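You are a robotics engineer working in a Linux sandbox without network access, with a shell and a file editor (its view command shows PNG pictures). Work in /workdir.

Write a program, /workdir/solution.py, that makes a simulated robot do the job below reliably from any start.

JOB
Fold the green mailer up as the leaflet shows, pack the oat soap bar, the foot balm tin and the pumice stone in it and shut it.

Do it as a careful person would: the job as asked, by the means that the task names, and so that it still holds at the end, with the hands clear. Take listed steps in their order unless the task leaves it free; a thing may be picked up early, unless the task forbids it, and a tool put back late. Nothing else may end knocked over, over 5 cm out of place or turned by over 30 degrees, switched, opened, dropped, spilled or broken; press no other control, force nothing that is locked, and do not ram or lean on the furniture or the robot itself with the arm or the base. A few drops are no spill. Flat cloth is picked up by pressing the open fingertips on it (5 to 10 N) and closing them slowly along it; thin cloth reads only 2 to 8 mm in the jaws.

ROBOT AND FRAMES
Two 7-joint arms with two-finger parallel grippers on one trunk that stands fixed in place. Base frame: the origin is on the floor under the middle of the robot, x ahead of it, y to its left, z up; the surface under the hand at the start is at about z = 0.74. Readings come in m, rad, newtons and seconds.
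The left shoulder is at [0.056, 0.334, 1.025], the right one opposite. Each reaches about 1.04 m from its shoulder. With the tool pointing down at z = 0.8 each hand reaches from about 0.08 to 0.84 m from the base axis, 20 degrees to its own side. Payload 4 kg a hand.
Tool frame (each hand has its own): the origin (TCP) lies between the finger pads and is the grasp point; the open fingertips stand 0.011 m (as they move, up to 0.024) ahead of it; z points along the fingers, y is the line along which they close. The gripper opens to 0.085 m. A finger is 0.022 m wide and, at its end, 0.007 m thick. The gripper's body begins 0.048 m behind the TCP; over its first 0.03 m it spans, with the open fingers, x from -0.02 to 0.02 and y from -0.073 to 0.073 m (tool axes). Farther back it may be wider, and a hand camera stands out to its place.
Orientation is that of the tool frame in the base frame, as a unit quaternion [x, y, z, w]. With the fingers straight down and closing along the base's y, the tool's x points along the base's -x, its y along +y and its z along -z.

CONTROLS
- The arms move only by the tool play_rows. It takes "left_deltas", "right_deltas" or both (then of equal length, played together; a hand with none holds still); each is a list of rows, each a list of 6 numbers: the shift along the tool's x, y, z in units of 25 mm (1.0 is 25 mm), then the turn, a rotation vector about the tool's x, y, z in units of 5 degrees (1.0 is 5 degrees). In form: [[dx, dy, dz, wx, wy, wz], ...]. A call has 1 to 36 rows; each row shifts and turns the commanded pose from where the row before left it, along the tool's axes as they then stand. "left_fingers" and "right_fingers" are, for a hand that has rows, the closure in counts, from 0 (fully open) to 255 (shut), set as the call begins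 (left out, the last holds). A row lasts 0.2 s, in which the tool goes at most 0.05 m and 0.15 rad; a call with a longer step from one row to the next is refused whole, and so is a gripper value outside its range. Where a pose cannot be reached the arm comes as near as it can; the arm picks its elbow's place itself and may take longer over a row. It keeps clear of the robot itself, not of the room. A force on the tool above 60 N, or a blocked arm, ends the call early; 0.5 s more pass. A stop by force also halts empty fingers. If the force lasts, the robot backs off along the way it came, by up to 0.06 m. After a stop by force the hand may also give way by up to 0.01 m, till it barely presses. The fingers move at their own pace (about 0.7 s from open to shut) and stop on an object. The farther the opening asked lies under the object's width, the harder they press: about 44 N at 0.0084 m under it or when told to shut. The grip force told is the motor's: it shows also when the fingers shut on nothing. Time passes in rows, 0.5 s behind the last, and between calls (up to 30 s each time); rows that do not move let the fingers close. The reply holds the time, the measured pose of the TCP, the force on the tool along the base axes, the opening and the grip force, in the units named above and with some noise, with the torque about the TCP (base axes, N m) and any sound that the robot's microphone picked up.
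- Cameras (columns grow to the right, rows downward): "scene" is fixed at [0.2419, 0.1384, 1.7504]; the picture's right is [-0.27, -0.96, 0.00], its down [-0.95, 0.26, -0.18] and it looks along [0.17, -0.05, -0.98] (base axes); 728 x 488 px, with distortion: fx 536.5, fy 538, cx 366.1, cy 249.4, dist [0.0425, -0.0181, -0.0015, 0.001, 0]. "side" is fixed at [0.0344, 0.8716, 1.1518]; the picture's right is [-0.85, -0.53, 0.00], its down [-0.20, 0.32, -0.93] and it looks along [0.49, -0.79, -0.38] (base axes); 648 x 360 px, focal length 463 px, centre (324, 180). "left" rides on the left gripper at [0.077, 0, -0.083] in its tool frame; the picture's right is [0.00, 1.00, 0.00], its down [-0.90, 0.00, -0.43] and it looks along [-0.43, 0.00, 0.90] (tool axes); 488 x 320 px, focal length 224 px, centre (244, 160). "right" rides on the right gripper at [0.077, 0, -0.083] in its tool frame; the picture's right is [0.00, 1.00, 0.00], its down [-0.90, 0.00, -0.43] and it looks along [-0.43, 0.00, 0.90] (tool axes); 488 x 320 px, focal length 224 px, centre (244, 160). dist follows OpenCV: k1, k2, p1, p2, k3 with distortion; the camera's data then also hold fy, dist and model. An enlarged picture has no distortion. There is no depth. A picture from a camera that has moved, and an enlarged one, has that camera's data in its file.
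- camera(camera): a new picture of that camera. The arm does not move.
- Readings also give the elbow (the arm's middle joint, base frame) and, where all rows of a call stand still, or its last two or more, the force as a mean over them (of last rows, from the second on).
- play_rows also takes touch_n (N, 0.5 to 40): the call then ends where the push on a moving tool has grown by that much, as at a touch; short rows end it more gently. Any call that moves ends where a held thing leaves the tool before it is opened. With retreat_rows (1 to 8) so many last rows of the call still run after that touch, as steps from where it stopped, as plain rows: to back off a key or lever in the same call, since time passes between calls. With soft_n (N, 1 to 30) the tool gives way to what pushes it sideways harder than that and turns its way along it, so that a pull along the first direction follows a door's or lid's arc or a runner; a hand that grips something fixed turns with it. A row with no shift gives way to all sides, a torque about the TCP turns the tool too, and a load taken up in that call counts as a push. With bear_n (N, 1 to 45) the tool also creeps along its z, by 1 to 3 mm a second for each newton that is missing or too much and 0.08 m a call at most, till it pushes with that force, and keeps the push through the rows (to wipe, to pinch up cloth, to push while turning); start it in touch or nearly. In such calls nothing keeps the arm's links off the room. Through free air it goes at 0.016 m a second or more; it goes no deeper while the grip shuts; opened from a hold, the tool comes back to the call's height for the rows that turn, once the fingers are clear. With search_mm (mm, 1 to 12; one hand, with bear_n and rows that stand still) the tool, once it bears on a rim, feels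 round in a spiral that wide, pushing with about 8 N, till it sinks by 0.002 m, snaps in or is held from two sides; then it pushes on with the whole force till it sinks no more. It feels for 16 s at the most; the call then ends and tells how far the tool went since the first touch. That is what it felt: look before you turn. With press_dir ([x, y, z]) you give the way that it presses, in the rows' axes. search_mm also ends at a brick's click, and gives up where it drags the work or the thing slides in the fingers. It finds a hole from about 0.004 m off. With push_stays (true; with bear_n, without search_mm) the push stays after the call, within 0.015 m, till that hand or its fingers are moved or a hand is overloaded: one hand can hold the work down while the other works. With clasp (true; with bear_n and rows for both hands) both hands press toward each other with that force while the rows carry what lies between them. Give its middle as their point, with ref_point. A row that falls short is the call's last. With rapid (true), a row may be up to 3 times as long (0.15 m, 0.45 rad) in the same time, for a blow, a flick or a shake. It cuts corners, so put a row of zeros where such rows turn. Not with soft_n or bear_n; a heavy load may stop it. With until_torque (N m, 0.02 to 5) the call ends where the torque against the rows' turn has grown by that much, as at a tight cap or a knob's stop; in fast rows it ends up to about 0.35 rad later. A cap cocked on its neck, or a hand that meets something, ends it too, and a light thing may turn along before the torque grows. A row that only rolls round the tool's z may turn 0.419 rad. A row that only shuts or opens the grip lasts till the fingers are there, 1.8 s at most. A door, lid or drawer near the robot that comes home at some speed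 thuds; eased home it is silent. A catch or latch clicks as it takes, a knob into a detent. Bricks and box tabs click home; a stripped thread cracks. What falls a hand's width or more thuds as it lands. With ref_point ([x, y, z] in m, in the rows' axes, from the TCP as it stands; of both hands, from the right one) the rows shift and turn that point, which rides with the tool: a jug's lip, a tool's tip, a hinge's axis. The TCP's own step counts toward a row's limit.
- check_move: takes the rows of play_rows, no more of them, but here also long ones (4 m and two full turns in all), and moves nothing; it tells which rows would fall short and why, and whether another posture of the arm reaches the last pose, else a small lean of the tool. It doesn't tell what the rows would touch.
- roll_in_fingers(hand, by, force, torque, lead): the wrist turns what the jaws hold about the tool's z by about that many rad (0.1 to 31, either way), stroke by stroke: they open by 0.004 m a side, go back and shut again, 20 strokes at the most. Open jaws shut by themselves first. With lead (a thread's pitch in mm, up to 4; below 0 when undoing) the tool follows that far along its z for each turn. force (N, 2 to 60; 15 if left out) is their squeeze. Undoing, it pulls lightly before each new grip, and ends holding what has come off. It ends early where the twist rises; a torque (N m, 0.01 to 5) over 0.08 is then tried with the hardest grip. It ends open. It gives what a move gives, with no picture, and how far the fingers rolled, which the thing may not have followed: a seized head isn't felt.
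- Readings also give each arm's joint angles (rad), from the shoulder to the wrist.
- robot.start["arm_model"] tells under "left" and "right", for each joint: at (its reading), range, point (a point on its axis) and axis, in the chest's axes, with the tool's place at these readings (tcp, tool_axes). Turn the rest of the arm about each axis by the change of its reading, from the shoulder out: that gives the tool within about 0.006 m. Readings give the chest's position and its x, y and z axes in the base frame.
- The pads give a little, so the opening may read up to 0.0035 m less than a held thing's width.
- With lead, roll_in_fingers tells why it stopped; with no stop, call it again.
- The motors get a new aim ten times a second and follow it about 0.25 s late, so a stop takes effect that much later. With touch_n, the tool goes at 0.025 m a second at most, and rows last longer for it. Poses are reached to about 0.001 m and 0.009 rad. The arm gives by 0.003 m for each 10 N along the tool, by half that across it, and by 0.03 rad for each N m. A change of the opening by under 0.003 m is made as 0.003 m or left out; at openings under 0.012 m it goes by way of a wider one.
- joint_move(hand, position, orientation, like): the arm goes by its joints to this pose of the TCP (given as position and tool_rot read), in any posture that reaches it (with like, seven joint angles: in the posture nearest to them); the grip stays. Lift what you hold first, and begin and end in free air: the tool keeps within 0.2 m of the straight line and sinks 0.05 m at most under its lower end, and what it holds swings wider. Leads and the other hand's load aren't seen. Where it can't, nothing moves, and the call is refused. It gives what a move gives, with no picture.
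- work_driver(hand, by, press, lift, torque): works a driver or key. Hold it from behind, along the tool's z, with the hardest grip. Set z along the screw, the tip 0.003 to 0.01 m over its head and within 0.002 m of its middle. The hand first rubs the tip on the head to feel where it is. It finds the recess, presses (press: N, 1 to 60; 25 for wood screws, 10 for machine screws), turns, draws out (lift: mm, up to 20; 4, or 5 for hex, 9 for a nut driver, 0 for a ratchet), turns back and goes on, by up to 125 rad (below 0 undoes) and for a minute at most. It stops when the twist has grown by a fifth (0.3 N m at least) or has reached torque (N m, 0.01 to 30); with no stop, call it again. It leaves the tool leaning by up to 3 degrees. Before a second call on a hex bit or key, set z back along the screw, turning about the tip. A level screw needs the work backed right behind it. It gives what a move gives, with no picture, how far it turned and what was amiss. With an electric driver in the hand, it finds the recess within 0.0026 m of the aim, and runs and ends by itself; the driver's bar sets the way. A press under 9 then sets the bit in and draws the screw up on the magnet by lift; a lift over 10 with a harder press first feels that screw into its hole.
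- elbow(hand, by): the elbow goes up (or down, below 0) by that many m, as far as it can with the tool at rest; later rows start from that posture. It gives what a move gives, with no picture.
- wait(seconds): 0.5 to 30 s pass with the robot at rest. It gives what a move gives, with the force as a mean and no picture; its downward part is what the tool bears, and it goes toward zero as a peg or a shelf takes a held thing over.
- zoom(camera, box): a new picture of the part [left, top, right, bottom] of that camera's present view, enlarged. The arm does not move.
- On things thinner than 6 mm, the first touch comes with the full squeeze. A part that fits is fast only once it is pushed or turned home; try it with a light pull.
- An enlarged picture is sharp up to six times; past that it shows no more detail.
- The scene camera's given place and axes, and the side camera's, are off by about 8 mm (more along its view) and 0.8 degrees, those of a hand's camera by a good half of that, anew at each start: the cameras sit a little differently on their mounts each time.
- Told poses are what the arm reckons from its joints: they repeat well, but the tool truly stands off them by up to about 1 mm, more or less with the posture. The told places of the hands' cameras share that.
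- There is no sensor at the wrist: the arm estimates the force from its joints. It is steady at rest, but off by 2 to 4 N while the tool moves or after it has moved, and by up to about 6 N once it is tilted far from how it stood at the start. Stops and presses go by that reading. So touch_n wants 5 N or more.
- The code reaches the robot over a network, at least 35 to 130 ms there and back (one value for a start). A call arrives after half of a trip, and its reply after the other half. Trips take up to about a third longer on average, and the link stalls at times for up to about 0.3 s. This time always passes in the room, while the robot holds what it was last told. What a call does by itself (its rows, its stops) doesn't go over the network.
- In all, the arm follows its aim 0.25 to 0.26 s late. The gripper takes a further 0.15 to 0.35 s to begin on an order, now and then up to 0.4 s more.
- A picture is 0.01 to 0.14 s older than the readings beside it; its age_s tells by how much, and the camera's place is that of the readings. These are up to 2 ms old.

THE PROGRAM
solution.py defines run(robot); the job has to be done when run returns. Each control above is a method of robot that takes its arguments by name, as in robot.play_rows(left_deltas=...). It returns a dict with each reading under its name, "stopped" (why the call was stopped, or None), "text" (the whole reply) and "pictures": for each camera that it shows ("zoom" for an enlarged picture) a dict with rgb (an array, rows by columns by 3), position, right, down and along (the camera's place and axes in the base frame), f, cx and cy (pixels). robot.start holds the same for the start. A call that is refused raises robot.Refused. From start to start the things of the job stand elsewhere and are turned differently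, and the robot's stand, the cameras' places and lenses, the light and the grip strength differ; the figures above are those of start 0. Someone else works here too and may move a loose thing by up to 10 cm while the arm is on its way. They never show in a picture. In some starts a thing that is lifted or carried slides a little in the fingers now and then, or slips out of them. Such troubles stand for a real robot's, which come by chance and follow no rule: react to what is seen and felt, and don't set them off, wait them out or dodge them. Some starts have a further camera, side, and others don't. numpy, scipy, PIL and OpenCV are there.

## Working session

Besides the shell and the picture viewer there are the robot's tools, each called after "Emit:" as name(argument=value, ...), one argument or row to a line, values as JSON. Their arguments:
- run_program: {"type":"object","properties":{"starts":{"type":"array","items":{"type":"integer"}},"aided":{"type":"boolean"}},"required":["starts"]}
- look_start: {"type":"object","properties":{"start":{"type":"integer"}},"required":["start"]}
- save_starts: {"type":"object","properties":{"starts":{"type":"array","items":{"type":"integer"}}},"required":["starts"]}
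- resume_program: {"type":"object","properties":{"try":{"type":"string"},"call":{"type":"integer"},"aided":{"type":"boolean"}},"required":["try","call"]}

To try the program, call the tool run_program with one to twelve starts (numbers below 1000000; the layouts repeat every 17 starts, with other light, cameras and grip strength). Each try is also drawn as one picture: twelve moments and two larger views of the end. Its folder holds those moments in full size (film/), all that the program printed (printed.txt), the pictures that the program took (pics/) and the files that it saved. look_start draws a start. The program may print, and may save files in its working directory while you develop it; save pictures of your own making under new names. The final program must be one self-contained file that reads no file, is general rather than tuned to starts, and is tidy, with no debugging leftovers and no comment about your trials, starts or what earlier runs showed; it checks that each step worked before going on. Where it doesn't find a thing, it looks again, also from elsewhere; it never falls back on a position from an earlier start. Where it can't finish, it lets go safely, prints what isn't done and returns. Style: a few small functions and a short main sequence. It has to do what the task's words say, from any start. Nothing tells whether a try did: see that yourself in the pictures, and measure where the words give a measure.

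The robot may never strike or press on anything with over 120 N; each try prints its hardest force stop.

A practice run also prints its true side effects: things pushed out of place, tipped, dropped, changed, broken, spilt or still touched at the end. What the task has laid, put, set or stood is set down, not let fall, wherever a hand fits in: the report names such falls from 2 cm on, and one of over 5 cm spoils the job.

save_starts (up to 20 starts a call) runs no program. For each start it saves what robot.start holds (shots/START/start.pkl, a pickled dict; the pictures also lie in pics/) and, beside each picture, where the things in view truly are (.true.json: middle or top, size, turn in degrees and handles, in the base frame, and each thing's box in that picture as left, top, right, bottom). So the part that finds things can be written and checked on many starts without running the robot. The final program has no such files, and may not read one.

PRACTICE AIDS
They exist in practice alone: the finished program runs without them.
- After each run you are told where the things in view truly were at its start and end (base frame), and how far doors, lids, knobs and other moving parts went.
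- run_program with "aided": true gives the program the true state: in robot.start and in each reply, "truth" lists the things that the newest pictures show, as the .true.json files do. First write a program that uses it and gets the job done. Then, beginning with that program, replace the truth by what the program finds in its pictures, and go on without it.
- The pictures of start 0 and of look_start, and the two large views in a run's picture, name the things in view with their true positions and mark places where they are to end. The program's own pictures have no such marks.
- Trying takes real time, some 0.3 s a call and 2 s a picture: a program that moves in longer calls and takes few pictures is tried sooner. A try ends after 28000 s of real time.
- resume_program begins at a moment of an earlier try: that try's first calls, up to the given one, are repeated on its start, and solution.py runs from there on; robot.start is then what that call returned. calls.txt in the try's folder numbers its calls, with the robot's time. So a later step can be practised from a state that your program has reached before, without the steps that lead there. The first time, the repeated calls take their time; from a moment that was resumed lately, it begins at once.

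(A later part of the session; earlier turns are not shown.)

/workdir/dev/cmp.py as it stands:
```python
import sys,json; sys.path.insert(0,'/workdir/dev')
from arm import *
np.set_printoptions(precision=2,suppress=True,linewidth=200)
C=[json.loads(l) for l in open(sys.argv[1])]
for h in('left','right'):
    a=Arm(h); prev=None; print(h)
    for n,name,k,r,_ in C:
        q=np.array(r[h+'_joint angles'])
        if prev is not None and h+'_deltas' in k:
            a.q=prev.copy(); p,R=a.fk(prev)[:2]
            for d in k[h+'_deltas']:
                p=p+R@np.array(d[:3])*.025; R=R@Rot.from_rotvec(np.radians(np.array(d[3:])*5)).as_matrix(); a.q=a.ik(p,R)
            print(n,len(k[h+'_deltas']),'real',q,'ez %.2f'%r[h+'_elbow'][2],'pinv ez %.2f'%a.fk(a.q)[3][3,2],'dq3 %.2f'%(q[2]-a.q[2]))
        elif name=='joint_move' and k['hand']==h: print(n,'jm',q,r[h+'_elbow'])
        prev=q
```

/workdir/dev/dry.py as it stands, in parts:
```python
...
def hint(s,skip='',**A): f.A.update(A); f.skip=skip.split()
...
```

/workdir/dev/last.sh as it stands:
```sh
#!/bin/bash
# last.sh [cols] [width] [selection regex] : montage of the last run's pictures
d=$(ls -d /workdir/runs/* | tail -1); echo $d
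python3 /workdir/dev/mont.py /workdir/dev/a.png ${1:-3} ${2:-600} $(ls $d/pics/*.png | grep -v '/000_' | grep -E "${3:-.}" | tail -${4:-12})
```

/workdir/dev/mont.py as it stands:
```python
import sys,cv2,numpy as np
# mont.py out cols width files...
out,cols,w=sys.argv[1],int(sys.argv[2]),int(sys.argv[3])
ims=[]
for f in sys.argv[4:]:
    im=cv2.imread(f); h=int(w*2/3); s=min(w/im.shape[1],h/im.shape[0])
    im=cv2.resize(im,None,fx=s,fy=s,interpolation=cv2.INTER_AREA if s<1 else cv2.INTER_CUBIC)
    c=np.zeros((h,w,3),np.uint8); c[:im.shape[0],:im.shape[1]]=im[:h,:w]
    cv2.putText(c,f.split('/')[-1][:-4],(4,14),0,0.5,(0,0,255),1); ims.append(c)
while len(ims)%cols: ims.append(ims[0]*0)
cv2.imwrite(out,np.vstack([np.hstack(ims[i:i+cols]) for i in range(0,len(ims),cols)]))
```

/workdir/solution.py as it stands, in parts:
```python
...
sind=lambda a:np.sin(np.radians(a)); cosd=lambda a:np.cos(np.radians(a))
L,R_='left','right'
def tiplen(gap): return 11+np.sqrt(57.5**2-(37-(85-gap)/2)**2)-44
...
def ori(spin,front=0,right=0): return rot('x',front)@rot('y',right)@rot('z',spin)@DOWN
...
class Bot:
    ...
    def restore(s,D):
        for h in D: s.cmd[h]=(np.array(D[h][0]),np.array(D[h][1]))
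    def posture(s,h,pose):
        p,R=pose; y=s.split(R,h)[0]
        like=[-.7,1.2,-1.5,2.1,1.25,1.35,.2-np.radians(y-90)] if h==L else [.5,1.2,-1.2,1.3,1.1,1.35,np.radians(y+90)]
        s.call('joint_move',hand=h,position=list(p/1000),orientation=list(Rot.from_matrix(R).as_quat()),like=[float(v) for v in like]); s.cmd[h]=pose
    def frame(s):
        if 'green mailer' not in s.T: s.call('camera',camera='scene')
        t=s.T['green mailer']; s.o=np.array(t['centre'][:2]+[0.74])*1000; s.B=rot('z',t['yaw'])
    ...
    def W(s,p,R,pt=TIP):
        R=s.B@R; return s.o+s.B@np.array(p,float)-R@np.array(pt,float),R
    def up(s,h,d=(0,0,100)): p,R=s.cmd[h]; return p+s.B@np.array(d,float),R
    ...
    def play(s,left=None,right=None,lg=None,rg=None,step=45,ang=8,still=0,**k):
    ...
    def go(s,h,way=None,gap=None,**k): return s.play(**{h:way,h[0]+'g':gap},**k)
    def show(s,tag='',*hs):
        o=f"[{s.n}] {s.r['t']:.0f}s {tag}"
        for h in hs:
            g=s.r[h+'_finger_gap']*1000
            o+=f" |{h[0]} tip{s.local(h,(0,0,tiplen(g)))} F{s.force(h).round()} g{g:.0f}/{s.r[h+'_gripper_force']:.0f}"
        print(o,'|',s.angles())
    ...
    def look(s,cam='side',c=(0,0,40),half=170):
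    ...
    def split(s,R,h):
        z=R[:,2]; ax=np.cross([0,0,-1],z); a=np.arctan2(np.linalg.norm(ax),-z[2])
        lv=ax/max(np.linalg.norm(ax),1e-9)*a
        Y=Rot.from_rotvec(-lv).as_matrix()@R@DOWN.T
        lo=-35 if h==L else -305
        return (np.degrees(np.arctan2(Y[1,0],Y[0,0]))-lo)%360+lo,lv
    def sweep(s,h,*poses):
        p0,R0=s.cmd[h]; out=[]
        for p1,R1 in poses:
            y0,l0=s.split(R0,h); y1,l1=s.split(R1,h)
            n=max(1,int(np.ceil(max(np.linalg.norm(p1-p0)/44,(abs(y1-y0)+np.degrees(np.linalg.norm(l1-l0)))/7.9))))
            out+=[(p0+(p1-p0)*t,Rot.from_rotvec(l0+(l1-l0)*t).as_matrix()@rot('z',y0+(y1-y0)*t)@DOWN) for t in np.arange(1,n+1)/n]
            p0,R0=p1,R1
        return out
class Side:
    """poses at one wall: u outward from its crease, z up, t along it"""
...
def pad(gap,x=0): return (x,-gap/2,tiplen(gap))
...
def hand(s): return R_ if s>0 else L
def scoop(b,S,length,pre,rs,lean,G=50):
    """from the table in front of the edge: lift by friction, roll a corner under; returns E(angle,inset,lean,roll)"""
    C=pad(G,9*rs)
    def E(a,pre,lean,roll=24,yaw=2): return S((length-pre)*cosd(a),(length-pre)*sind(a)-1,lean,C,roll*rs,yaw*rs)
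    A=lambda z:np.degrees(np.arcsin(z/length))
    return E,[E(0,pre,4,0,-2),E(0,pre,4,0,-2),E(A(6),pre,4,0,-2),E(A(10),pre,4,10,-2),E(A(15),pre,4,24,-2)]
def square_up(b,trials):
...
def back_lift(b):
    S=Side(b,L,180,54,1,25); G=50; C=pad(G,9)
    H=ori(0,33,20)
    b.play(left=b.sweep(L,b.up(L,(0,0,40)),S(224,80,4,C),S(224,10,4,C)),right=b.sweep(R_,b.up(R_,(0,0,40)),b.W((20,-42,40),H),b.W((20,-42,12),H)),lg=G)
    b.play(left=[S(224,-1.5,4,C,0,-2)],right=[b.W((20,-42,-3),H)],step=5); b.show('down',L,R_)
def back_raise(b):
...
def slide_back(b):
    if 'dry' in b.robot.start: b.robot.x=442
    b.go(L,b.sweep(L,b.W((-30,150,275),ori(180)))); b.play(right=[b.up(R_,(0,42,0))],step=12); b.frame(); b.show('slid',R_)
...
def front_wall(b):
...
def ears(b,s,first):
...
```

Emit:
resume_program(
  try="runs/021_start0",
  call=14,
  aided=true,
)

```text
start 0: the program ran to its end; ended at 176 s after 67 calls; force stops 0; side effects: gift mailer right inner is still touched; picture: runs/023_start0/film.png
truly, at the start (base frame, m): green mailer middle [0.405, 0.232, 0.741], turned -72.0 degrees; oat soap bar middle [0.469, -0.124, 0.755], turned 89.0 degrees; green mailer inside top [0.409, 0.233, 0.743], turned -72.0 degrees; foot balm tin middle [0.391, -0.122, 0.754], turned 89.0 degrees; pumice stone middle [0.313, -0.12, 0.755], turned 89.0 degrees; green mailer left lid wing middle [0.533, 0.376, 0.741], turned to 0.0 degrees (shut 90.0, open 0.0); green mailer left back ear middle [0.45, 0.361, 0.741], turned to 0.0 degrees (shut 90.0, open 0.0); green mailer lid middle [0.562, 0.282, 0.741], turned to -0.0 degrees (shut 90.0, open 0.0); gift tray middle [0.391, -0.122, 0.746], turned 89.0 degrees; green mailer back wall middle [0.485, 0.258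, 0.741], turned to -0.0 degrees (shut 90.0, open 0.0); green mailer tuck flap middle [0.636, 0.306, 0.741], turned to -0.0 degrees (shut 90.0, open 0.0); green mailer left outer wall middle [0.37, 0.344, 0.741], turned to -0.0 degrees (shut 90.0, open 0.0); green mailer left wall top middle [0.36, 0.375, 0.741], turned to 0.0 degrees (shut 90.0, open 0.0); green mailer right inner wall middle [0.461, 0.059, 0.741], turned to 0.0 degrees (shut 90.0, open 0.0); green mailer left inner wall middle [0.35, 0.405, 0.741], turned to 0.0 degrees (shut 90.0, open 0.0); green mailer right lid wing middle [0.592, 0.189, 0.741], turned to 0.0 degrees (shut 90.0, open 0.0)
truly, at the end (base frame, m): green mailer middle [0.448, 0.332, 0.742], turned -99.0 degrees; oat soap bar middle [0.469, -0.124, 0.755], turned 89.0 degrees; green mailer inside top [0.452, 0.331, 0.743], turned -99.0 degrees; foot balm tin middle [0.391, -0.122, 0.754], turned 89.0 degrees; pumice stone middle [0.313, -0.12, 0.755], turned 89.0 degrees; green mailer front wall middle [0.381, 0.342, 0.767], turned to 61.3 degrees (shut 90.0, open 0.0); green mailer right wall top middle [0.43, 0.219, 0.797], turned to 10.0 degrees (shut 90.0, open 0.0); green mailer right inner wall middle [0.429, 0.213, 0.829], turned to 4.9 degrees (shut 90.0, open 0.0); green mailer back wall middle [0.519, 0.32, 0.765], turned to 53.1 degrees (shut 90.0, open 0.0); green mailer right outer wall middle [0.432, 0.232, 0.768], turned to 64.7 degrees (shut 90.0, open 0.0); green mailer right front ear middle [0.388, 0.252, 0.777], turned to 81.1 degrees (shut 90.0, open 0.0); green mailer right back ear middle [0.485, 0.237, 0.778], turned to 84.4 degrees (shut 90.0, open 0.0); green mailer left front ear middle [0.416, 0.426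, 0.777], turned to 82.8 degrees (shut 90.0, open 0.0); green mailer left back ear middle [0.513, 0.411, 0.778], turned to 80.8 degrees (shut 90.0, open 0.0); green mailer lid middle [0.565, 0.313, 0.831], turned to 2.5 degrees (shut 90.0, open 0.0); green mailer left outer wall middle [0.466, 0.445, 0.754], turned to 25.0 degrees (shut 90.0, open 0.0)
truly, parts that move: green mailer left lid wing turns from 90 (shut) to 0 (open) degrees: 0 at the start, -2.8 to 0 on the way, -1.4 at the end; green mailer left back ear turns from 90 (shut) to 0 (open) degrees: 0 at the start, 0 to 158.4 on the way, 80.8 at the end; green mailer lid turns from 90 (shut) to 0 (open) degrees: -0 at the start, -0 to 3.9 on the way, 2.5 at the end; green mailer back wall turns from 90 (shut) to 0 (open) degrees: -0 at the start, -0 to 92.5 on the way, 53.1 at the end; green mailer tuck flap turns from 90 (shut) to 0 (open) degrees: -0 at the start, -0 to 1.5 on the way, 1.4 at the end; green mailer left outer wall turns from 90 (shut) to 0 (open) degrees: -0 at the start, -0 to 63.2 on the way, 25 at the end; green mailer left wall top turns from 90 (shut) to 0 (open) degrees: 0 at the start, 0 to 14.2 on the way, 3 at the end; green mailer right inner wall turns from 90 (shut) to 0 (open) degrees: 0 at the start, -0.9 to 12.6 on the way, 4.9 at the end
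fE=82 LiW=52 LoW=26 RWt=7 RiW=2 bW=63 fW=57 lid=3
[47] 153s 62 |l tip[-90.7   1.6  56.4] F[-1.  1.  6.] g62/1 | ![0. 0. 1.] -89 LWt=3 LbE=83 LfE=84 LiW=52 LoW=26 RWt=7 RiW=2 bW=67 fW=73 lid=3
[48] 155s 44 |l tip[-89.3   7.9  52.7] F[-1.  2.  4.] g44/0 | ![0. 0. 1.] -89 LWt=3 LbE=85 LfE=86 LiW=52 LoW=26 RWt=7 RiW=2 bW=72 fW=81 lid=3
[49] 156s 26 |l tip[-89.3   6.9  46.9] F[-0.  1.  4.] g25/0 | ![0. 0. 1.] -89 LWt=3 LbE=84 LfE=86 LiW=52 LoW=26 RiW=2 bW=84 fW=87 lid=3
[50] 157s 14 |l tip[-87.3  10.   42.1] F[-1.  2.  9.] g14/0 |r tip[172.   -3.4 159.8] F[-1.  2.  2.] g50/0 | ![0. 0. 1.] -89 LWt=3 LbE=87 LfE=88 LiW=52 Llidwing=-2 LoW=26 RiW=2 bW=92 fW=89
[52] 160s outside |r tip[200.1  -2.8  52.9] F[-0.  1.  2.] g0/35 | ![0. 0. 1.] -89 LWt=3 LbE=87 LfE=88 LiW=52 Llidwing=-3 LoW=26 RWt=7 RiW=2 bW=92 fW=89
[53] 162s 71 |r tip[124.4  -1.6 100.8] F[ 5. -0.  3.] g0/36 | ![-2.  0.  7.] -89 tilt4 LWt=3 LbE=92 LfE=93 LiW=52 Llidwing=-3 LoW=26 RWt=8 RfE=87 RiW=3 RoW=64
[54] 163s up |r tip[123.5  -1.9  93.2] F[4. 0. 1.] g48/0 | ![-18.   1.  12.] -90 tilt7 LWt=3 LbE=116 LfE=114 LiW=52 Llidwing=-1 LoW=26 RWt=8 RiW=3 RoW=65 bW=92
[56] 166s 90 |r tip[70.7 -2.5 59.8] F[ 1.  1. -0.] g48/0 |l tip[-87.7   9.2  38.3] F[-2.  2. -1.] g14/0 | ![-70.   4.   2.] -94 LWt=3 LbE=81 LfE=83 LoW=25 RWt=13 RbE=84 RfE=83 RiW=7 RoW=78 bW=54 fW=62
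[58] 167s 130 |r tip[69.5 -3.  35.9] F[0. 0. 1.] g48/0 | ![-95.   9.   1.] -98 LbE=81 LfE=83 LoW=25 RWt=11 RbE=84 RfE=82 RiW=6 RoW=76 bW=53 fW=61 lid=2
[60] 168s g36 |r tip[73.  -3.2 29.7] F[ 0.  1. -0.] g36/0 | ![-97.  10.   1.] -98 LbE=81 LfE=83 LoW=25 RWt=11 RbE=84 RfE=81 RiW=5 RoW=74 bW=53 fW=61 lid=2
[61] 170s g24 |r tip[79.  -2.8 25.3] F[0. 1. 0.] g24/0 | ![-98.  10.   1.] -98 LbE=81 LfE=83 LoW=25 RWt=10 RbE=84 RfE=81 RiW=5 RoW=70 bW=53 fW=61 lid=2
[62] 171s g15 |r tip[83.8 -2.7 25.1] F[0. 0. 0.] g15/0 | ![-99.  10.   1.] -99 LbE=81 LfE=83 LoW=25 RWt=10 RbE=84 RfE=81 RiW=5 RoW=68 bW=53 fW=61 lid=2
[63] 173s g10 |r tip[85.  -2.3 25.1] F[1. 0. 0.] g10/0 | ![-99.  10.   2.] -99 LbE=81 LfE=83 LoW=25 RWt=10 RbE=84 RfE=81 RiW=5 RoW=66 bW=53 fW=61 lid=2
[65] 175s pinch |r tip[85.1 -2.2 25. ] F[1. 0. 0.] g8/0 |l tip[-87.7   9.2  38.2] F[-2.  2. -1.] g14/0 | ![-100.   10.    2.] -99 LbE=81 LfE=83 LoW=25 RWt=10 RbE=84 RfE=81 RiW=5 RoW=66 bW=53 fW=61 lid=2
[66] 176s down |r tip[86.  -2.3 19.4] F[1. 1. 1.] g8/0 |l tip[-87.7   9.2  38.2] F[-2.  2. -1.] g14/0 | ![-100.   10.    1.] -99 LbE=81 LfE=83 LoW=25 RWt=10 RbE=84 RfE=81 RiW=5 RoW=65 bW=53 fW=61 lid=2
```

```bash
cd /workdir; ls runs/023_start0; grep -v "^left_\|^right_\|^chest" runs/023_start0/printed.txt | head -56 | cut -c1-200; dev/last.sh 3 600 . 12; python3 dev/cmp.py runs/023_start0/log.txt | awk 'NR%2==1 || /left|right/' | head -70
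```

```text
calls.txt
film
film.png
log.txt
pics
printed.txt
solution.py
t: 41.1
left joints allow a turn about the tool's z of: [2.094, -4.538]
[2] 44s slid |r tip[ 19.5 -36.9   6.5] F[-1. -5. 15.] g0/35 | ![0. 0. 1.] -89 bW=52 tuck=1
[4] 49s down |l tip[-3.3 26.9  7.2] F[-4. -2. 35.] g0/36 |r tip[ 35.8 -94.3   1.6] F[0. 1. 3.] g50/0 | ![0. 0. 1.] -89 bW=52 lid=3
    left [-0.8  1.  -0.9  2.1  0.4  0.2  0.5] elbow [ 29.  61. 124.]
    right [ 0.6  1.2 -1.1  1.3  1.2  1.3 -0.2] elbow [ 39. -10. 116.]
[5] 54s rolled |r tip[ 37.9 -83.3  25.3] F[ 0. -8. -1.] g51/4 | ![0. 6. 1.] -87 bW=52 fW=10 lid=3
[6] 56s 68 |r tip[ 39.  -54.1  57. ] F[ 0. -4.  0.] g51/3 | ![0. 7. 1.] -86 bW=52 fW=56 lid=3
[7] 58s 130 |r tip[36.7 -6.8 53.3] F[-3. -2.  4.] g50/0 | ![0. 7. 1.] -86 bW=52 fW=122 lid=3
[10] 62s off |r tip[ 37.5 -91.8  74.8] F[0. 0. 1.] g50/0 | ![0. 7. 1.] -86 bW=52 fW=62 lid=3
[12] 66s behind |r tip[ 112.8 -106.8   16.1] F[-1.  0.  2.] g0/35 | ![0. 0. 1.] -86 bW=52 fW=62
[13] 68s ear a |r tip[109.  -38.9  22.3] F[ 2. -0.  1.] g0/35 | ![0. 0. 1.] -86 RfE=65 bW=52 fW=72
[14] 71s ear b |r tip[ 57.6 -40.4  22.1] F[3. 3. 2.] g0/35 | ![0. 0. 1.] -86 RfE=155 bW=52 fW=56
[15] 74s off |r tip[131.4   3.4  69.9] F[-0.  2.  0.] g0/35 | ![0. 0. 1.] -86 RfE=79 bW=52 fW=56
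[16] 76s behind |r tip[117.3 102.5  14.8] F[-0.  2.  2.] g0/35 | ![0. 0. 1.] -86 bW=52 fW=56
[17] 78s ear a |r tip[109.8  44.9  21.3] F[ 0.  1. -0.] g0/35 | ![0. 0. 1.] -86 RbE=58 RfE=79 bW=73
[18] 81s ear b |r tip[57.8 49.4 18.8] F[0. 0. 0.] g0/35 | ![0. 0. 1.] -86 RbE=164 RfE=79 bW=48 fW=56 lid=3
[19] 84s off |r tip[130.8   2.2  70.5] F[1. 1. 0.] g0/35 | ![0. 0. 1.] -86 RbE=84 RfE=79 bW=48 fW=56
[21] 89s behind |l tip[-110.6  -97.5   15.1] F[-0.  3. -1.] g0/36 | ![0. 0. 1.] -86 RbE=84 RfE=79 bW=48 fW=56
[22] 91s ear a |l tip[-109.   -40.9   21.1] F[-1.  1. -2.] g0/35 | ![-1.  2.  1.] -88 LfE=62 RbE=84 RfE=79 bW=48 fW=74
[23] 94s ear b |l tip[-57.5 -41.5  22.2] F[-1.  3. -1.] g0/35 | ![-1.  2.  1.] -88 LfE=162 RbE=84 RfE=79 bW=48 fW=55
[24] 96s off |l tip[-130.8    1.9   69.8] F[ 0.  2. -3.] g0/35 | ![-1.  2.  1.] -88 LfE=83 RbE=84 RfE=79 bW=48 fW=55
[25] 98s behind |l tip[-116.2  101.6   15.4] F[-3.  1. -3.] g0/36 | ![-1.  2.  1.] -88 LbE=4 RbE=84 RfE=79 bW=49 fW=55
[26] 101s ear a |l tip[-108.2   43.    21.9] F[-1.  2. -1.] g0/35 | ![-1.  2.  1.] -88 LbE=69 LfE=83 RbE=84 RfE=79 bW=54 fW=55
[27] 104s ear b |l tip[-57.7  48.5  18.9] F[-3.  2. -1.] g0/35 | ![-1.  2.  1.] -88 LbE=158 LfE=83 RbE=84 RfE=79 bW=48 fW=55
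[28] 107s off |l tip[-131.2    1.7   70.3] F[-0.  1. -1.] g0/36 | ![-1.  2.  1.] -88 LbE=81 LfE=83 RbE=84 RfE=79 bW=46 fW=55
[30] 112s down |l tip[-193.1  -17.3    1.7] F[-2.  2.  3.] g50/1 | ![0. 0. 1.] -88 LfE=83 RbE=84 RfE=79 bW=46 fW=55
[31] 117s rolled |l tip[-184.4   -5.4   40.9] F[-14.   2.   2.] g52/6 | ![3. 3. 1.] -89 LWt=10 LfE=83 LiW=11 RbE=84 RfE=79 bW=47 fW=55
[32] 119s 68 |l tip[-106.2   -8.4  105.9] F[-3.  1. -3.] g50/0 | ![4. 3. 1.] -89 LWt=14 LbE=81 LfE=83 LiW=58 LoW=30 RbE=84 RfE=78 bW=47 fW=55
[33] 121s 116 |l tip[-44.2  -8.6  61.9] F[-4.  1.  3.] g52/0 | ![4. 3. 1.] -89 LWt=13 LbE=118 LfE=111 LiW=101 LoW=63 RbE=84 RfE=78 bW=50 fW=58
[35] 124s off |l tip[-170.1   -7.9  158.9] F[-1.  2. -3.] g50/0 | ![4. 3. 1.] -89 LWt=3 LiW=52 RbE=84 RfE=78 bW=50 fW=58 lid=3
[37] 132s down |r tip[189.7  -5.1   1.8] F[ 1. -0.  1.] g50/0 | ![0. 0. 1.] -89 LWt=3 LbE=81 LfE=83 LiW=52 LoW=26 RfE=78 bW=50 fW=58
[38] 136s rolled |r tip[179.6  -2.5  40.5] F[6. 2. 2.] g50/3 | ![-1.  0.  1.] -89 LWt=3 LbE=81 LfE=83 LiW=52 LoW=26 RWt=13 RfE=78 RiW=13 RoW=2 bW=50 fW=58
[39] 139s 68 |r tip[105.3  -6.2 106.7] F[0. 2. 1.] g50/0 | ![-1.  0.  1.] -89 LWt=3 LbE=81 LfE=83 LoW=26 RWt=18 RbE=84 RfE=78 RiW=10 RoW=56 bW=50 fW=58
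[40] 141s 116 |r tip[41.1 -6.2 67.9] F[ 0.  1. 13.] g52/6 | ![-1.  0.  1.] -89 LWt=3 LbE=81 LfE=83 LoW=26 RWt=2 RbE=138 RfE=151 RoW=114 bW=46 fW=53
[42] 144s off |r tip[170.   -5.  160.2] F[0. 1. 3.] g50/0 | ![-1.  0.  1.] -89 LWt=3 LbE=81 LfE=83 LiW=52 LoW=26 RWt=7 RbE=84 RfE=81 RiW=2 bW=45 fW=52
[44] 148s hover |l tip[-92.4  12.7  79.7] F[-2.  2. -2.] g85/0 |r tip[171.8  -3.  159.6] F[-1.  2.  2.] g50/0 | ![0. 0. 1.] -89 LWt=3 LbE=81 LfE=83 LiW=52 LoW=26 RWt=7 RiW=2 bW=45 fW=52 lid=3
[45] 150s back on |l tip[-92.6  14.8  65.2] F[-2.  1.  4.] g86/2 | ![0. 0. 2.] -89 LWt=3 LbE=80 LfE=83 LiW=52 LoW=26 RWt=7 RiW=2 bW=46 fW=52 lid=3
[46] 151s front on |l tip[-92.   -3.5  59.4] F[-2.  1.  6.] g86/2 | ![0. 0. 1.] -89 LWt=3 LbE=81 LfE=82 LiW=52 LoW=26 RWt=7 RiW=2 bW=63 fW=57 lid=3
[47] 153s 62 |l tip[-90.7   1.6  56.4] F[-1.  1.  6.] g62/1 | ![0. 0. 1.] -89 LWt=3 LbE=83 LfE=84 LiW=52 LoW=26 RWt=7 RiW=2 bW=67 fW=73 lid=3
[48] 155s 44 |l tip[-89.3   7.9  52.7] F[-1.  2.  4.] g44/0 | ![0. 0. 1.] -89 LWt=3 LbE=85 LfE=86 LiW=52 LoW=26 RWt=7 RiW=2 bW=72 fW=81 lid=3
[49] 156s 26 |l tip[-89.3   6.9  46.9] F[-0.  1.  4.] g25/0 | ![0. 0. 1.] -89 LWt=3 LbE=84 LfE=86 LiW=52 LoW=26 RiW=2 bW=84 fW=87 lid=3
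[50] 157s 14 |l tip[-87.3  10.   42.1] F[-1.  2.  9.] g14/0 |r tip[172.   -3.4 159.8] F[-1.  2.  2.] g50/0 | ![0. 0. 1.] -89 LWt=3 LbE=87 LfE=88 LiW=52 Llidwing=-2 LoW=26 RiW=2 bW=92 fW=89
[52] 160s outside |r tip[200.1  -2.8  52.9] F[-0.  1.  2.] g0/35 | ![0. 0. 1.] -89 LWt=3 LbE=87 LfE=88 LiW=52 Llidwing=-3 LoW=26 RWt=7 RiW=2 bW=92 fW=89
[53] 162s 71 |r tip[124.4  -1.6 100.8] F[ 5. -0.  3.] g0/36 | ![-2.  0.  7.] -89 tilt4 LWt=3 LbE=92 LfE=93 LiW=52 Llidwing=-3 LoW=26 RWt=8 RfE=87 RiW=3 RoW=64
[54] 163s up |r tip[123.5  -1.9  93.2] F[4. 0. 1.] g48/0 | ![-18.   1.  12.] -90 tilt7 LWt=3 LbE=116 LfE=114 LiW=52 Llidwing=-1 LoW=26 RWt=8 RiW=3 RoW=65 bW=92
[56] 166s 90 |r tip[70.7 -2.5 59.8] F[ 1.  1. -0.] g48/0 |l tip[-87.7   9.2  38.3] F[-2.  2. -1.] g14/0 | ![-70.   4.   2.] -94 LWt=3 LbE=81 LfE=83 LoW=25 RWt=13 RbE=84 RfE=83 RiW=7 RoW=78 bW=54 fW=62
[58] 167s 130 |r tip[69.5 -3.  35.9] F[0. 0. 1.] g48/0 | ![-95.   9.   1.] -98 LbE=81 LfE=83 LoW=25 RWt=11 RbE=84 RfE=82 RiW=6 RoW=76 bW=53 fW=61 lid=2
[60] 168s g36 |r tip[73.  -3.2 29.7] F[ 0.  1. -0.] g36/0 | ![-97.  10.   1.] -98 LbE=81 LfE=83 LoW=25 RWt=11 RbE=84 RfE=81 RiW=5 RoW=74 bW=53 fW=61 lid=2
[61] 170s g24 |r tip[79.  -2.8 25.3] F[0. 1. 0.] g24/0 | ![-98.  10.   1.] -98 LbE=81 LfE=83 LoW=25 RWt=10 RbE=84 RfE=81 RiW=5 RoW=70 bW=53 fW=61 lid=2
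[62] 171s g15 |r tip[83.8 -2.7 25.1] F[0. 0. 0.] g15/0 | ![-99.  10.   1.] -99 LbE=81 LfE=83 LoW=25 RWt=10 RbE=84 RfE=81 RiW=5 RoW=68 bW=53 fW=61 lid=2
[63] 173s g10 |r tip[85.  -2.3 25.1] F[1. 0. 0.] g10/0 | ![-99.  10.   2.] -99 LbE=81 LfE=83 LoW=25 RWt=10 RbE=84 RfE=81 RiW=5 RoW=66 bW=53 fW=61 lid=2
[65] 175s pinch |r tip[85.1 -2.2 25. ] F[1. 0. 0.] g8/0 |l tip[-87.7   9.2  38.2] F[-2.  2. -1.] g14/0 | ![-100.   10.    2.] -99 LbE=81 LfE=83 LoW=25 RWt=10 RbE=84 RfE=81 RiW=5 RoW=66 bW=53 fW=61 lid
[66] 176s down |r tip[86.  -2.3 19.4] F[1. 1. 1.] g8/0 |l tip[-87.7   9.2  38.2] F[-2.  2. -1.] g14/0 | ![-100.   10.    1.] -99 LbE=81 LfE=83 LoW=25 RWt=10 RbE=84 RfE=81 RiW=5 RoW=65 bW=53 fW=61 lid=
/workdir/runs/023_start0
leftTraceback (most recent call last):
  File "/workdir/dev/cmp.py", line 7, in <module>
    for n,name,k,r,_ in C:
        ^^^^^^^^^^^^
ValueError: too many values to unpack (expected 5)
```

View /workdir/dev/a.png

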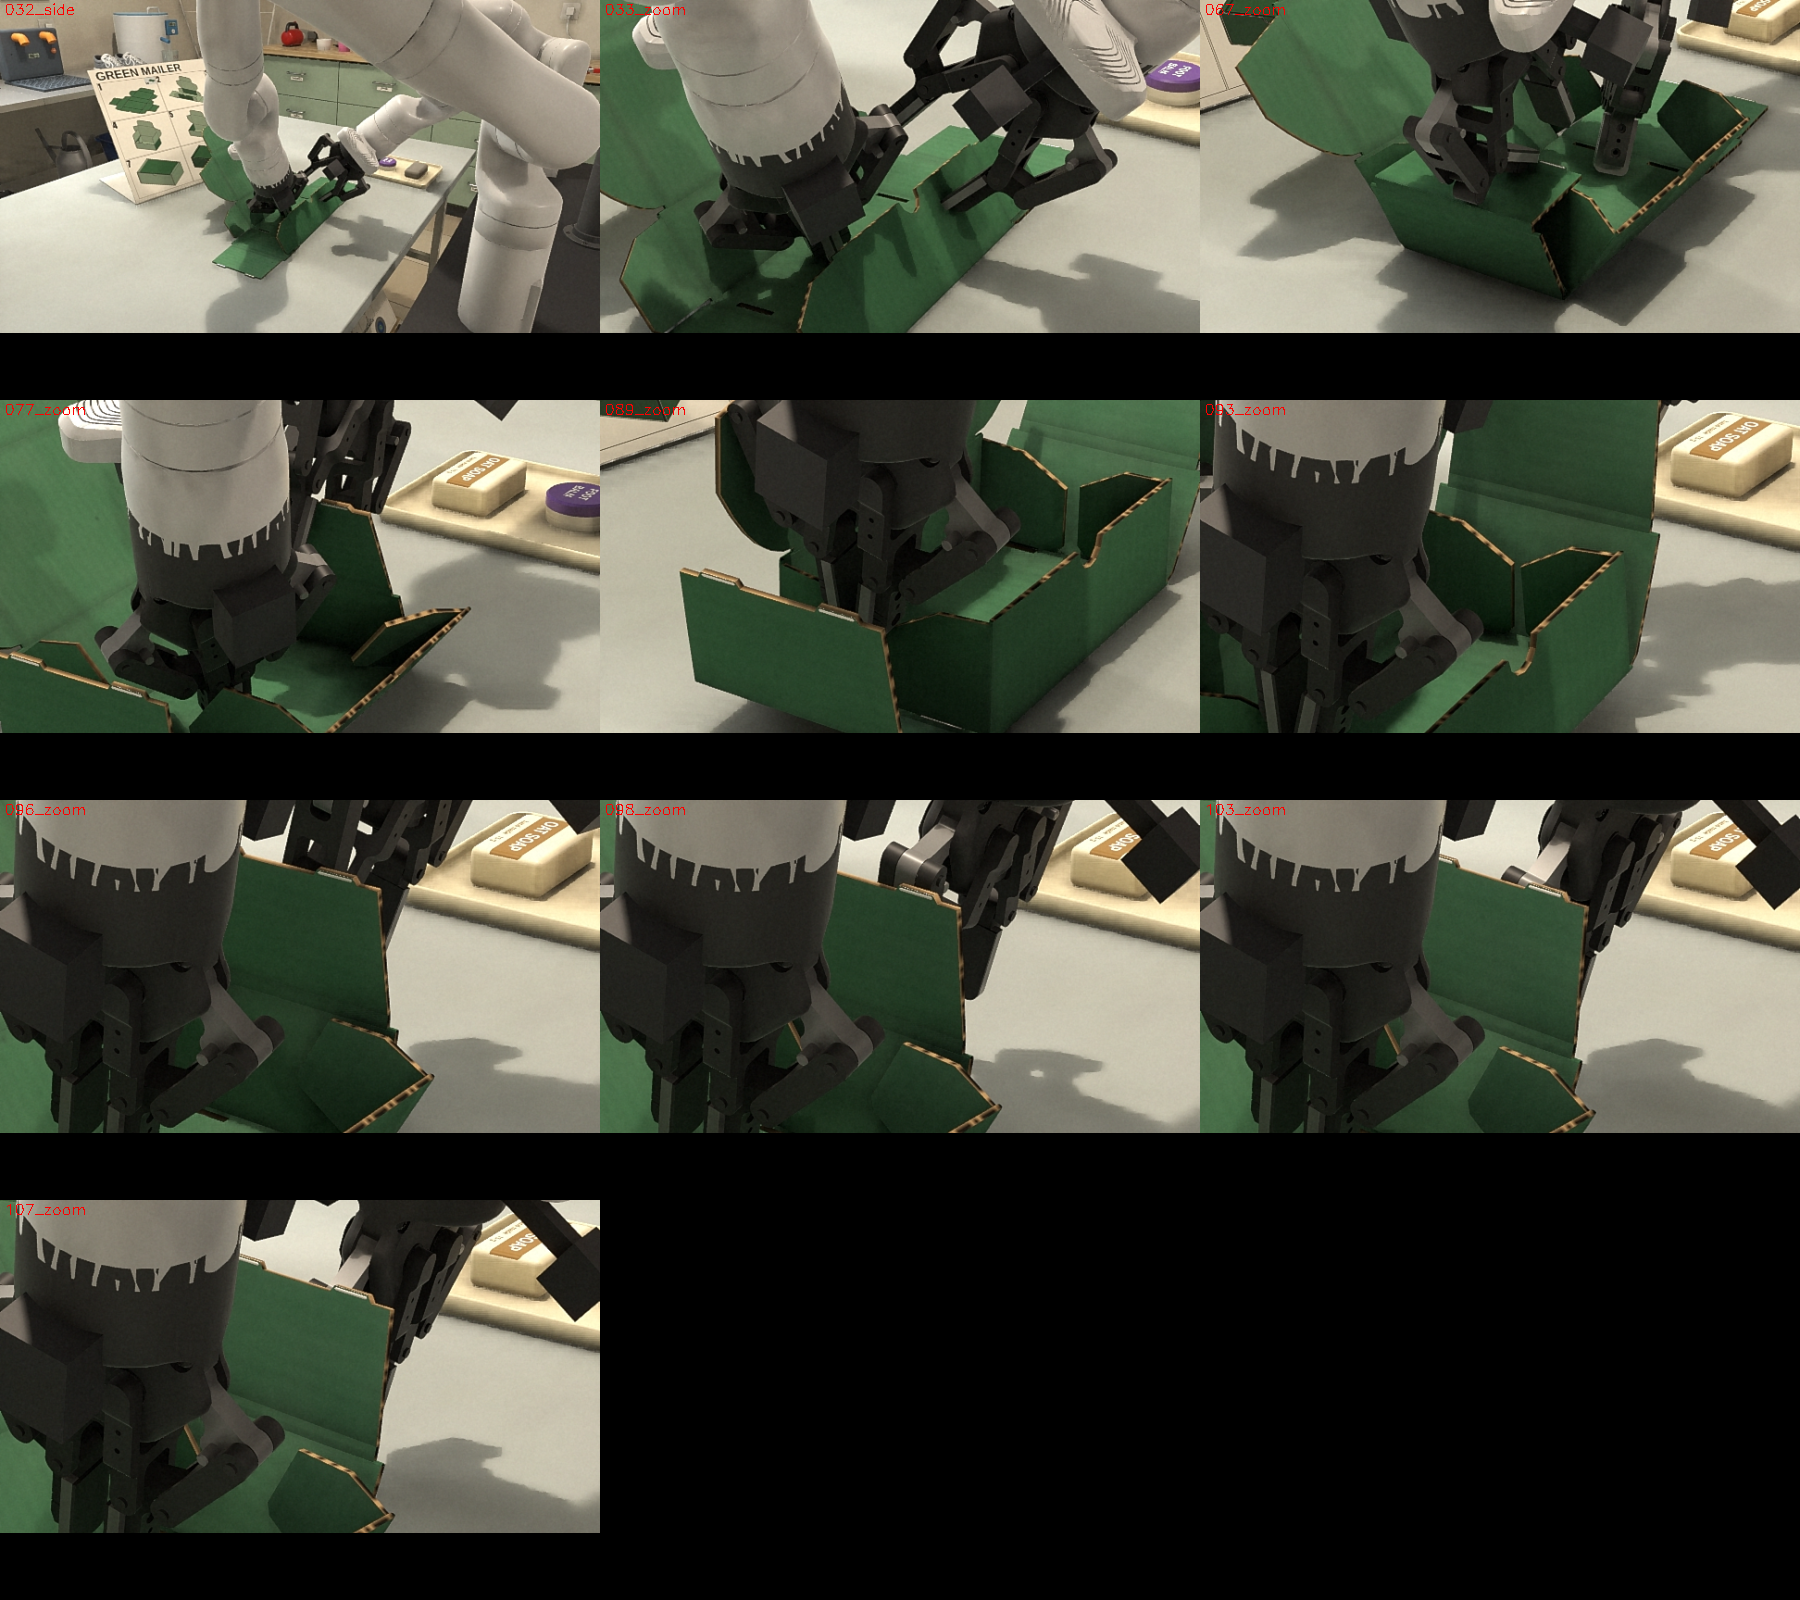

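```bash
cd /workdir; sed -i 's/for n,name,k,r,_ in C:/for n,name,k,r,*_ in C:/' dev/cmp.py; python3 dev/cmp.py runs/023_start0/log.txt | awk '/left|right/ || $2>7'; sed -n 40,44p runs/023_start0/calls.txt
```

```text
left
3 16 real [-0.84  1.03 -0.89  2.12  0.39  0.24  0.46] ez 1.24 pinv ez 1.25 dq3 -0.00
11 10 real [-0.93  0.91 -0.8   2.25  0.46  0.12  0.5 ] ez 1.29 pinv ez 1.29 dq3 0.05
20 13 real [-1.42  1.25 -1.18  2.21  0.8   0.71  1.27] ez 1.16 pinv ez 1.17 dq3 0.04
22 8 real [-1.07  0.97 -1.1   2.17  0.87  0.65  0.94] ez 1.27 pinv ez 1.27 dq3 -0.01
23 9 real [-0.49  0.74 -0.87  2.19  0.98  0.67  0.41] ez 1.34 pinv ez 1.34 dq3 0.00
24 11 real [-1.18  1.03 -1.25  1.96  0.69  0.88  1.16] ez 1.25 pinv ez 1.25 dq3 -0.01
26 9 real [-1.15  1.01 -0.96  2.22  1.13  0.17  1.03] ez 1.25 pinv ez 1.26 dq3 -0.01
27 9 real [ 0.09  0.59 -0.03  2.16  0.3   0.19  1.09] ez 1.38 pinv ez 1.37 dq3 0.01
28 12 real [-1.24  0.89 -1.14  2.12  0.62  0.57  1.33] ez 1.29 pinv ez 1.30 dq3 -0.04
29 17 real [-1.05  1.05 -1.19  2.07  1.18  0.97  2.28] ez 1.24 pinv ez 1.24 dq3 0.01
31 18 real [-1.61  1.33 -1.34  2.23  1.26  0.58  2.53] ez 1.13 pinv ez 1.17 dq3 -0.12
32 8 real [-1.25  1.26 -1.52  1.92  0.77  1.08  2.64] ez 1.16 pinv ez 1.17 dq3 -0.01
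35 14 real [-1.34  1.16 -1.6   1.78  0.68  1.28  2.75] ez 1.20 pinv ez 1.20 dq3 0.01
36 26 real [-0.59  0.75 -0.61  2.24  0.01  0.11  0.66] ez 1.33 pinv ez 1.33 dq3 0.00
44 11 real [-0.71  0.78 -0.84  1.85  0.4   0.88  1.25] ez 1.33 pinv ez 1.33 dq3 0.01
right
3 16 real [ 0.63  1.24 -1.14  1.28  1.17  1.3  -0.19] ez 1.17 pinv ez 1.18 dq3 -0.02
5 19 real [ 0.67  1.12 -0.92  2.02  2.18  1.18 -1.14] ez 1.21 pinv ez 1.22 dq3 -0.02
10 12 real [ 0.98  1.1  -0.89  1.57  1.6   1.51 -0.82] ez 1.22 pinv ez 1.22 dq3 0.01
11 10 real [-0.04  1.27 -1.2   2.09  1.93  0.53 -0.71] ez 1.16 pinv ez 1.16 dq3 -0.02
13 10 real [ 0.13  1.18 -1.19  1.67  1.18  0.84 -0.  ] ez 1.19 pinv ez 1.19 dq3 -0.00
14 9 real [ 0.54  1.23 -1.1   1.16  1.04  1.31  0.1 ] ez 1.17 pinv ez 1.17 dq3 -0.00
15 11 real [-0.02  1.18 -1.29  1.62  1.09  0.87  0.18] ez 1.19 pinv ez 1.19 dq3 0.00
17 9 real [ 0.1   1.14 -1.04  1.85  1.92  0.6  -0.49] ez 1.21 pinv ez 1.23 dq3 -0.09
18 9 real [ 0.55  1.23 -1.01  1.1   1.2   1.25  0.11] ez 1.17 pinv ez 1.17 dq3 0.00
19 12 real [ 0.01  1.07 -1.21  1.79  1.32  0.72 -0.06] ez 1.23 pinv ez 1.24 dq3 -0.02
20 13 real [ 0.29  1.16 -1.02  1.48  1.04  0.74 -0.91] ez 1.20 pinv ez 1.20 dq3 -0.00
36 26 real [ 0.12  1.32 -1.38  1.56  1.31  1.32  1.54] ez 1.13 pinv ez 1.14 dq3 0.01
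38 17 real [-0.05  1.32 -1.32  2.23  2.27  1.11  0.55] ez 1.14 pinv ez 1.14 dq3 -0.01
39 8 real [-0.07  1.22 -1.42  1.72  1.22  0.79  1.58] ez 1.18 pinv ez 1.17 dq3 0.02
42 14 real [-0.2   1.11 -1.52  1.74  1.06  0.94  1.69] ez 1.22 pinv ez 1.22 dq3 0.01
53 8 real [-0.03  1.07 -1.32  1.97  1.73  0.74  0.95] ez 1.23 pinv ez 1.23 dq3 0.01
56 9 real [ 0.41  1.13 -1.18  1.51  1.38  1.13  1.28] ez 1.21 pinv ez 1.21 dq3 0.00
40 101.1 s play_rows
41 103.9 s play_rows
42 107.0 s play_rows
43 111.0 s play_rows
44 112.4 s play_rows
```

```bash
cd /workdir; cat > dev/mk.py <<'E'
"""mk.py [run call]: build solution.py; with a run and call, embed the commanded poses of that moment"""
import sys,json,glob
src=''.join(open(f'/workdir/dev/{f}.py').read() for f in 'lib2 s1 s2 s3 s4 e'.split())
cmd=None
if len(sys.argv)>2:
    d=glob.glob(f'/workdir/runs/{sys.argv[1]}_*')[0]; C=[json.loads(l) for l in open(d+'/log.txt')]
    total=len(open(d+'/calls.txt').read().strip().split('\n')); off=total-C[-1][0]
    if open(d+'/calls.txt').read().strip().split()[-1] in('zoom','camera'): 
        k=0
        for l in open(d+'/calls.txt').read().strip().split('\n')[::-1]:
            if l.split()[-1] in('zoom','camera'): k+=1
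            else: break
        if C[-1][1] not in('zoom','camera'): off-=k
    c=[c for c in C if c[0]+off==int(sys.argv[2])][0]; cmd=c[5]; print('offset',off,'local call',c[0],c[1])
open('/workdir/solution.py','w').write(src+f'\nCMD={cmd}\n')
E
cat > dev/s3.py <<'E'
def vpress(b):
    def V(y,z,front,gap,x=-88,out=14): return b.W((x,y,z),ori(180,front,-out),(0,0,tiplen(gap)))
    b.hint('LfE LbE')
    b.play(left=b.sweep(L,V(12,110,-7,85,-105),V(12,80,-7,85,-92)),right=b.sweep(R_,b.up(R_,(15,-5,75)),b.W((125,-45,110),ori(20,20,20)),b.W((120,-70,110),ori(90,30,10))),lg=85,rg=0); b.frame(); b.show('hover',L,R_)
    b.go(L,[V(12,63.5,-7,85,-92),V(-5,62,-7,85,-91),V(-5,57,0,85,-91)],step=6,ang=4); b.show('front on',L)
    b.hint('LfE LbE',fW=80,bW=70)
    b.go(L,[V(0,54,4,62,-90)],62,still=1)
    b.go(L,[V(6,50,9,44,-89)],44,still=1)
    b.hint('LfE LbE',fW=90,bW=88,LfE=88,LbE=88,RfE=83,RbE=83)
    b.go(L,[V(6,45,13,26,-88)],26,still=1)
    b.go(L,[V(7,39.5,15,14,-87)],14,still=1); b.frame(); b.show('V',L,R_)
def pinch_ears(b):
    def P(x,back,gap): return b.W((x,11,14),ori(90,35),(0,0,tiplen(gap)+back))
    b.go(R_,b.sweep(R_,P(88,75,28),P(88,50,28)),28); b.go(R_,[P(88,0,28)],step=12); b.show('astride',R_); b.look(c=(60,0,50),half=130)
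    b.hint('RfE RbE',RfE=90,RbE=90)
    b.go(R_,[P(85,0,3)],0,still=3); b.show('pinched',R_,L)
def side_scoop(b,s,first):
    h=hand(s); n='LR'[s>0]; G=50; rs=-s; C=pad(G,9*rs)
    S=Side(b,h,90*s,88.3,s,0)
    b.go(h,b.sweep(h,*first,S(130,70,4,C),S(130,10,4,C)),G); b.frame(); b.show('free',hand(-s))
    b.go(h,[S(130,-1.5,4,C,0,-2*rs)],step=5); b.show('down',h)
    b.hint(f'{n}oW {n}Wt {n}iW '+b.keep)
    E,way=scoop(b,S,120.2,6,rs,40)
    b.go(h,way+[E(11,6,18,24,0),E(15,6,34)],step=5,ang=6); b.show('rolled',h,hand(-s))
    b.go(h,[E(23,8,40),E(33,10,40),E(44,10,40,16),E(54,10,38,15,0)],step=20); b.show('54',h,hand(-s)); b.look(c=(s*60,0,50))
    b.go(h,[E(44,10,40,15,0),E(33,10,40,15,0),E(24,6,40,15,0),E(20,-25,40,15,0),E(30,-50,40,15,0)],step=20); b.show('off',h)
def roll(b,s):
    h=hand(s); n='LR'[s>0]; S=Side(b,h,90*s,88.3,s,-5*s); G=48; ro=-15*s
    def Q(u,z,lean,g): return S(u,z,lean,(0,g/2,tiplen(g)),ro)
    b.go(h,b.sweep(h,Q(150,60,48,0),Q(135,22,48,0)),0); b.show('outside',h)
    b.go(h,[Q(100,20,48,0)]+[Q(86*cosd(a),86*sind(a),48-(a-20)/3.5,0) for a in(20,32,44,56,66)],step=15); b.show('66',h,hand(-s))
    b.go(h,[Q(11,92,30,G)],G,still=1); b.show('up',h); b.look(c=(60*s,0,50),half=130)
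    b.go(h,[Q(-10,96,27,G),Q(-31,85,20,G),Q(-42,65,10,G)],step=10); b.show('90',h,hand(-s)); b.look(c=(60*s,0,50),half=130)
    b.go(h,[Q(-44,49,4,G),Q(-43,36,0,G)],step=8); b.show('130',h); b.look(c=(60*s,0,50),half=130)
    for g,z in((36,30),(24,26),(15,25),(10,25)):
        b.go(h,[Q(2.5-g-(g==10),z,0,g)],g,still=1); b.show(f'g{g}',h)
    b.go(h,[Q(-7.5,25,0,8)],8,still=2); b.show('pinch',h,hand(-s))
    b.go(h,[Q(-7.5,20,0,8)],step=2.5); b.show('down',h,hand(-s)); b.look(c=(60*s,0,50),half=130)
E
touch dev/s4.py
cat > dev/e.py <<'E'
def main(b,dry):
    b.frame()
    if dry:
        b.posture(L,b.W((-150,0,200),ori(180))); b.posture(R_,b.W((150,0,200),ori(0)))
        square_up(b,[(-97,-5,4)]); back_lift(b); back_raise(b)
        slide_back(b); front_wall(b)
        ears(b,1,{R_:[b.up(R_,(30,-10,10))],L:[b.up(L,(0,0,15))]})
        ears(b,-1,{L:[b.up(L,(-30,-10,50)),b.W((-160,-40,90),ori(200,10,-35))],R_:[b.W((110,-5,110),ori(-30,10,22))]})
    else: b.restore(CMD)
    vpress(b); pinch_ears(b)
    b.keep='RfE RbE'
    side_scoop(b,-1,[b.up(L,(-12,-12,50))]); roll(b,-1)
E
python3 dev/mk.py 023 42; python3 dev/dry.py 41
```

```text
offset 14 local call 28 play_rows
[41] 99s hover
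[42] 101s front on
  call 45/2 rows: L.knuck-/Llidwing -0@0
  call 46/2 rows: L.knuck-/Llidwing 2@0
[46] 105s V
[48] 108s astride
[49] 109s pinched
  call 50/18 rows: L.pad+/LfE 4@0
[50] 113s free
  call 51/3 rows: L.pad-/LiW -1@2, L.fing-/LiW 4@2
[51] 114s down
[52] 119s rolled
[53] 120s 54
[54] 122s off
[55] 124s outside
[56] 127s 66
[57] 128s up
[58] 130s 90
[59] 132s 130
  call 60/2 rows: L.pad+/LfE 3@0, L.pad+/LbE 3@0
[60] 133s g36
  call 61/2 rows: L.pad+/LfE 3@0, L.pad+/LbE 3@0
[61] 134s g24
  call 62/2 rows: L.pad+/LfE 3@0, L.pad+/LbE 3@0
[62] 135s g15
  call 63/2 rows: L.pad+/LfE 2@0, L.pad+/LbE 2@0
[63] 136s g10
  call 64/3 rows: L.pad+/LfE 1@0, L.pad-/LfE 4@0, L.link+/LfE 3@0, L.pad+/LbE 1@0
[64] 137s pinch
  call 65/2 rows: L.pad+/LfE 1@0, L.pad-/LfE 4@0, L.link+/LfE 3@0, L.pad+/LbE 1@0
[65] 138s down
left min [-1.56, 1.29, -1.93, 1.76, 1.06, 1.18, 0.31, 0.86] 
   max [-0.7, 1.98, -1.56, 2.46, 1.89, 1.64, 2.8, 1.15] j6 min at 47.0 j6 max at 50.0 j4 max at 52.0
right min [0.15, 0.9, -1.31, 1.57, 1.22, 0.87, -1.16, 1.18] 
   max [0.68, 1.22, -0.94, 1.98, 1.68, 1.38, 0.91, 1.29] j6 min at 41.0 j6 max at 47.0 j4 max at 41.0
```

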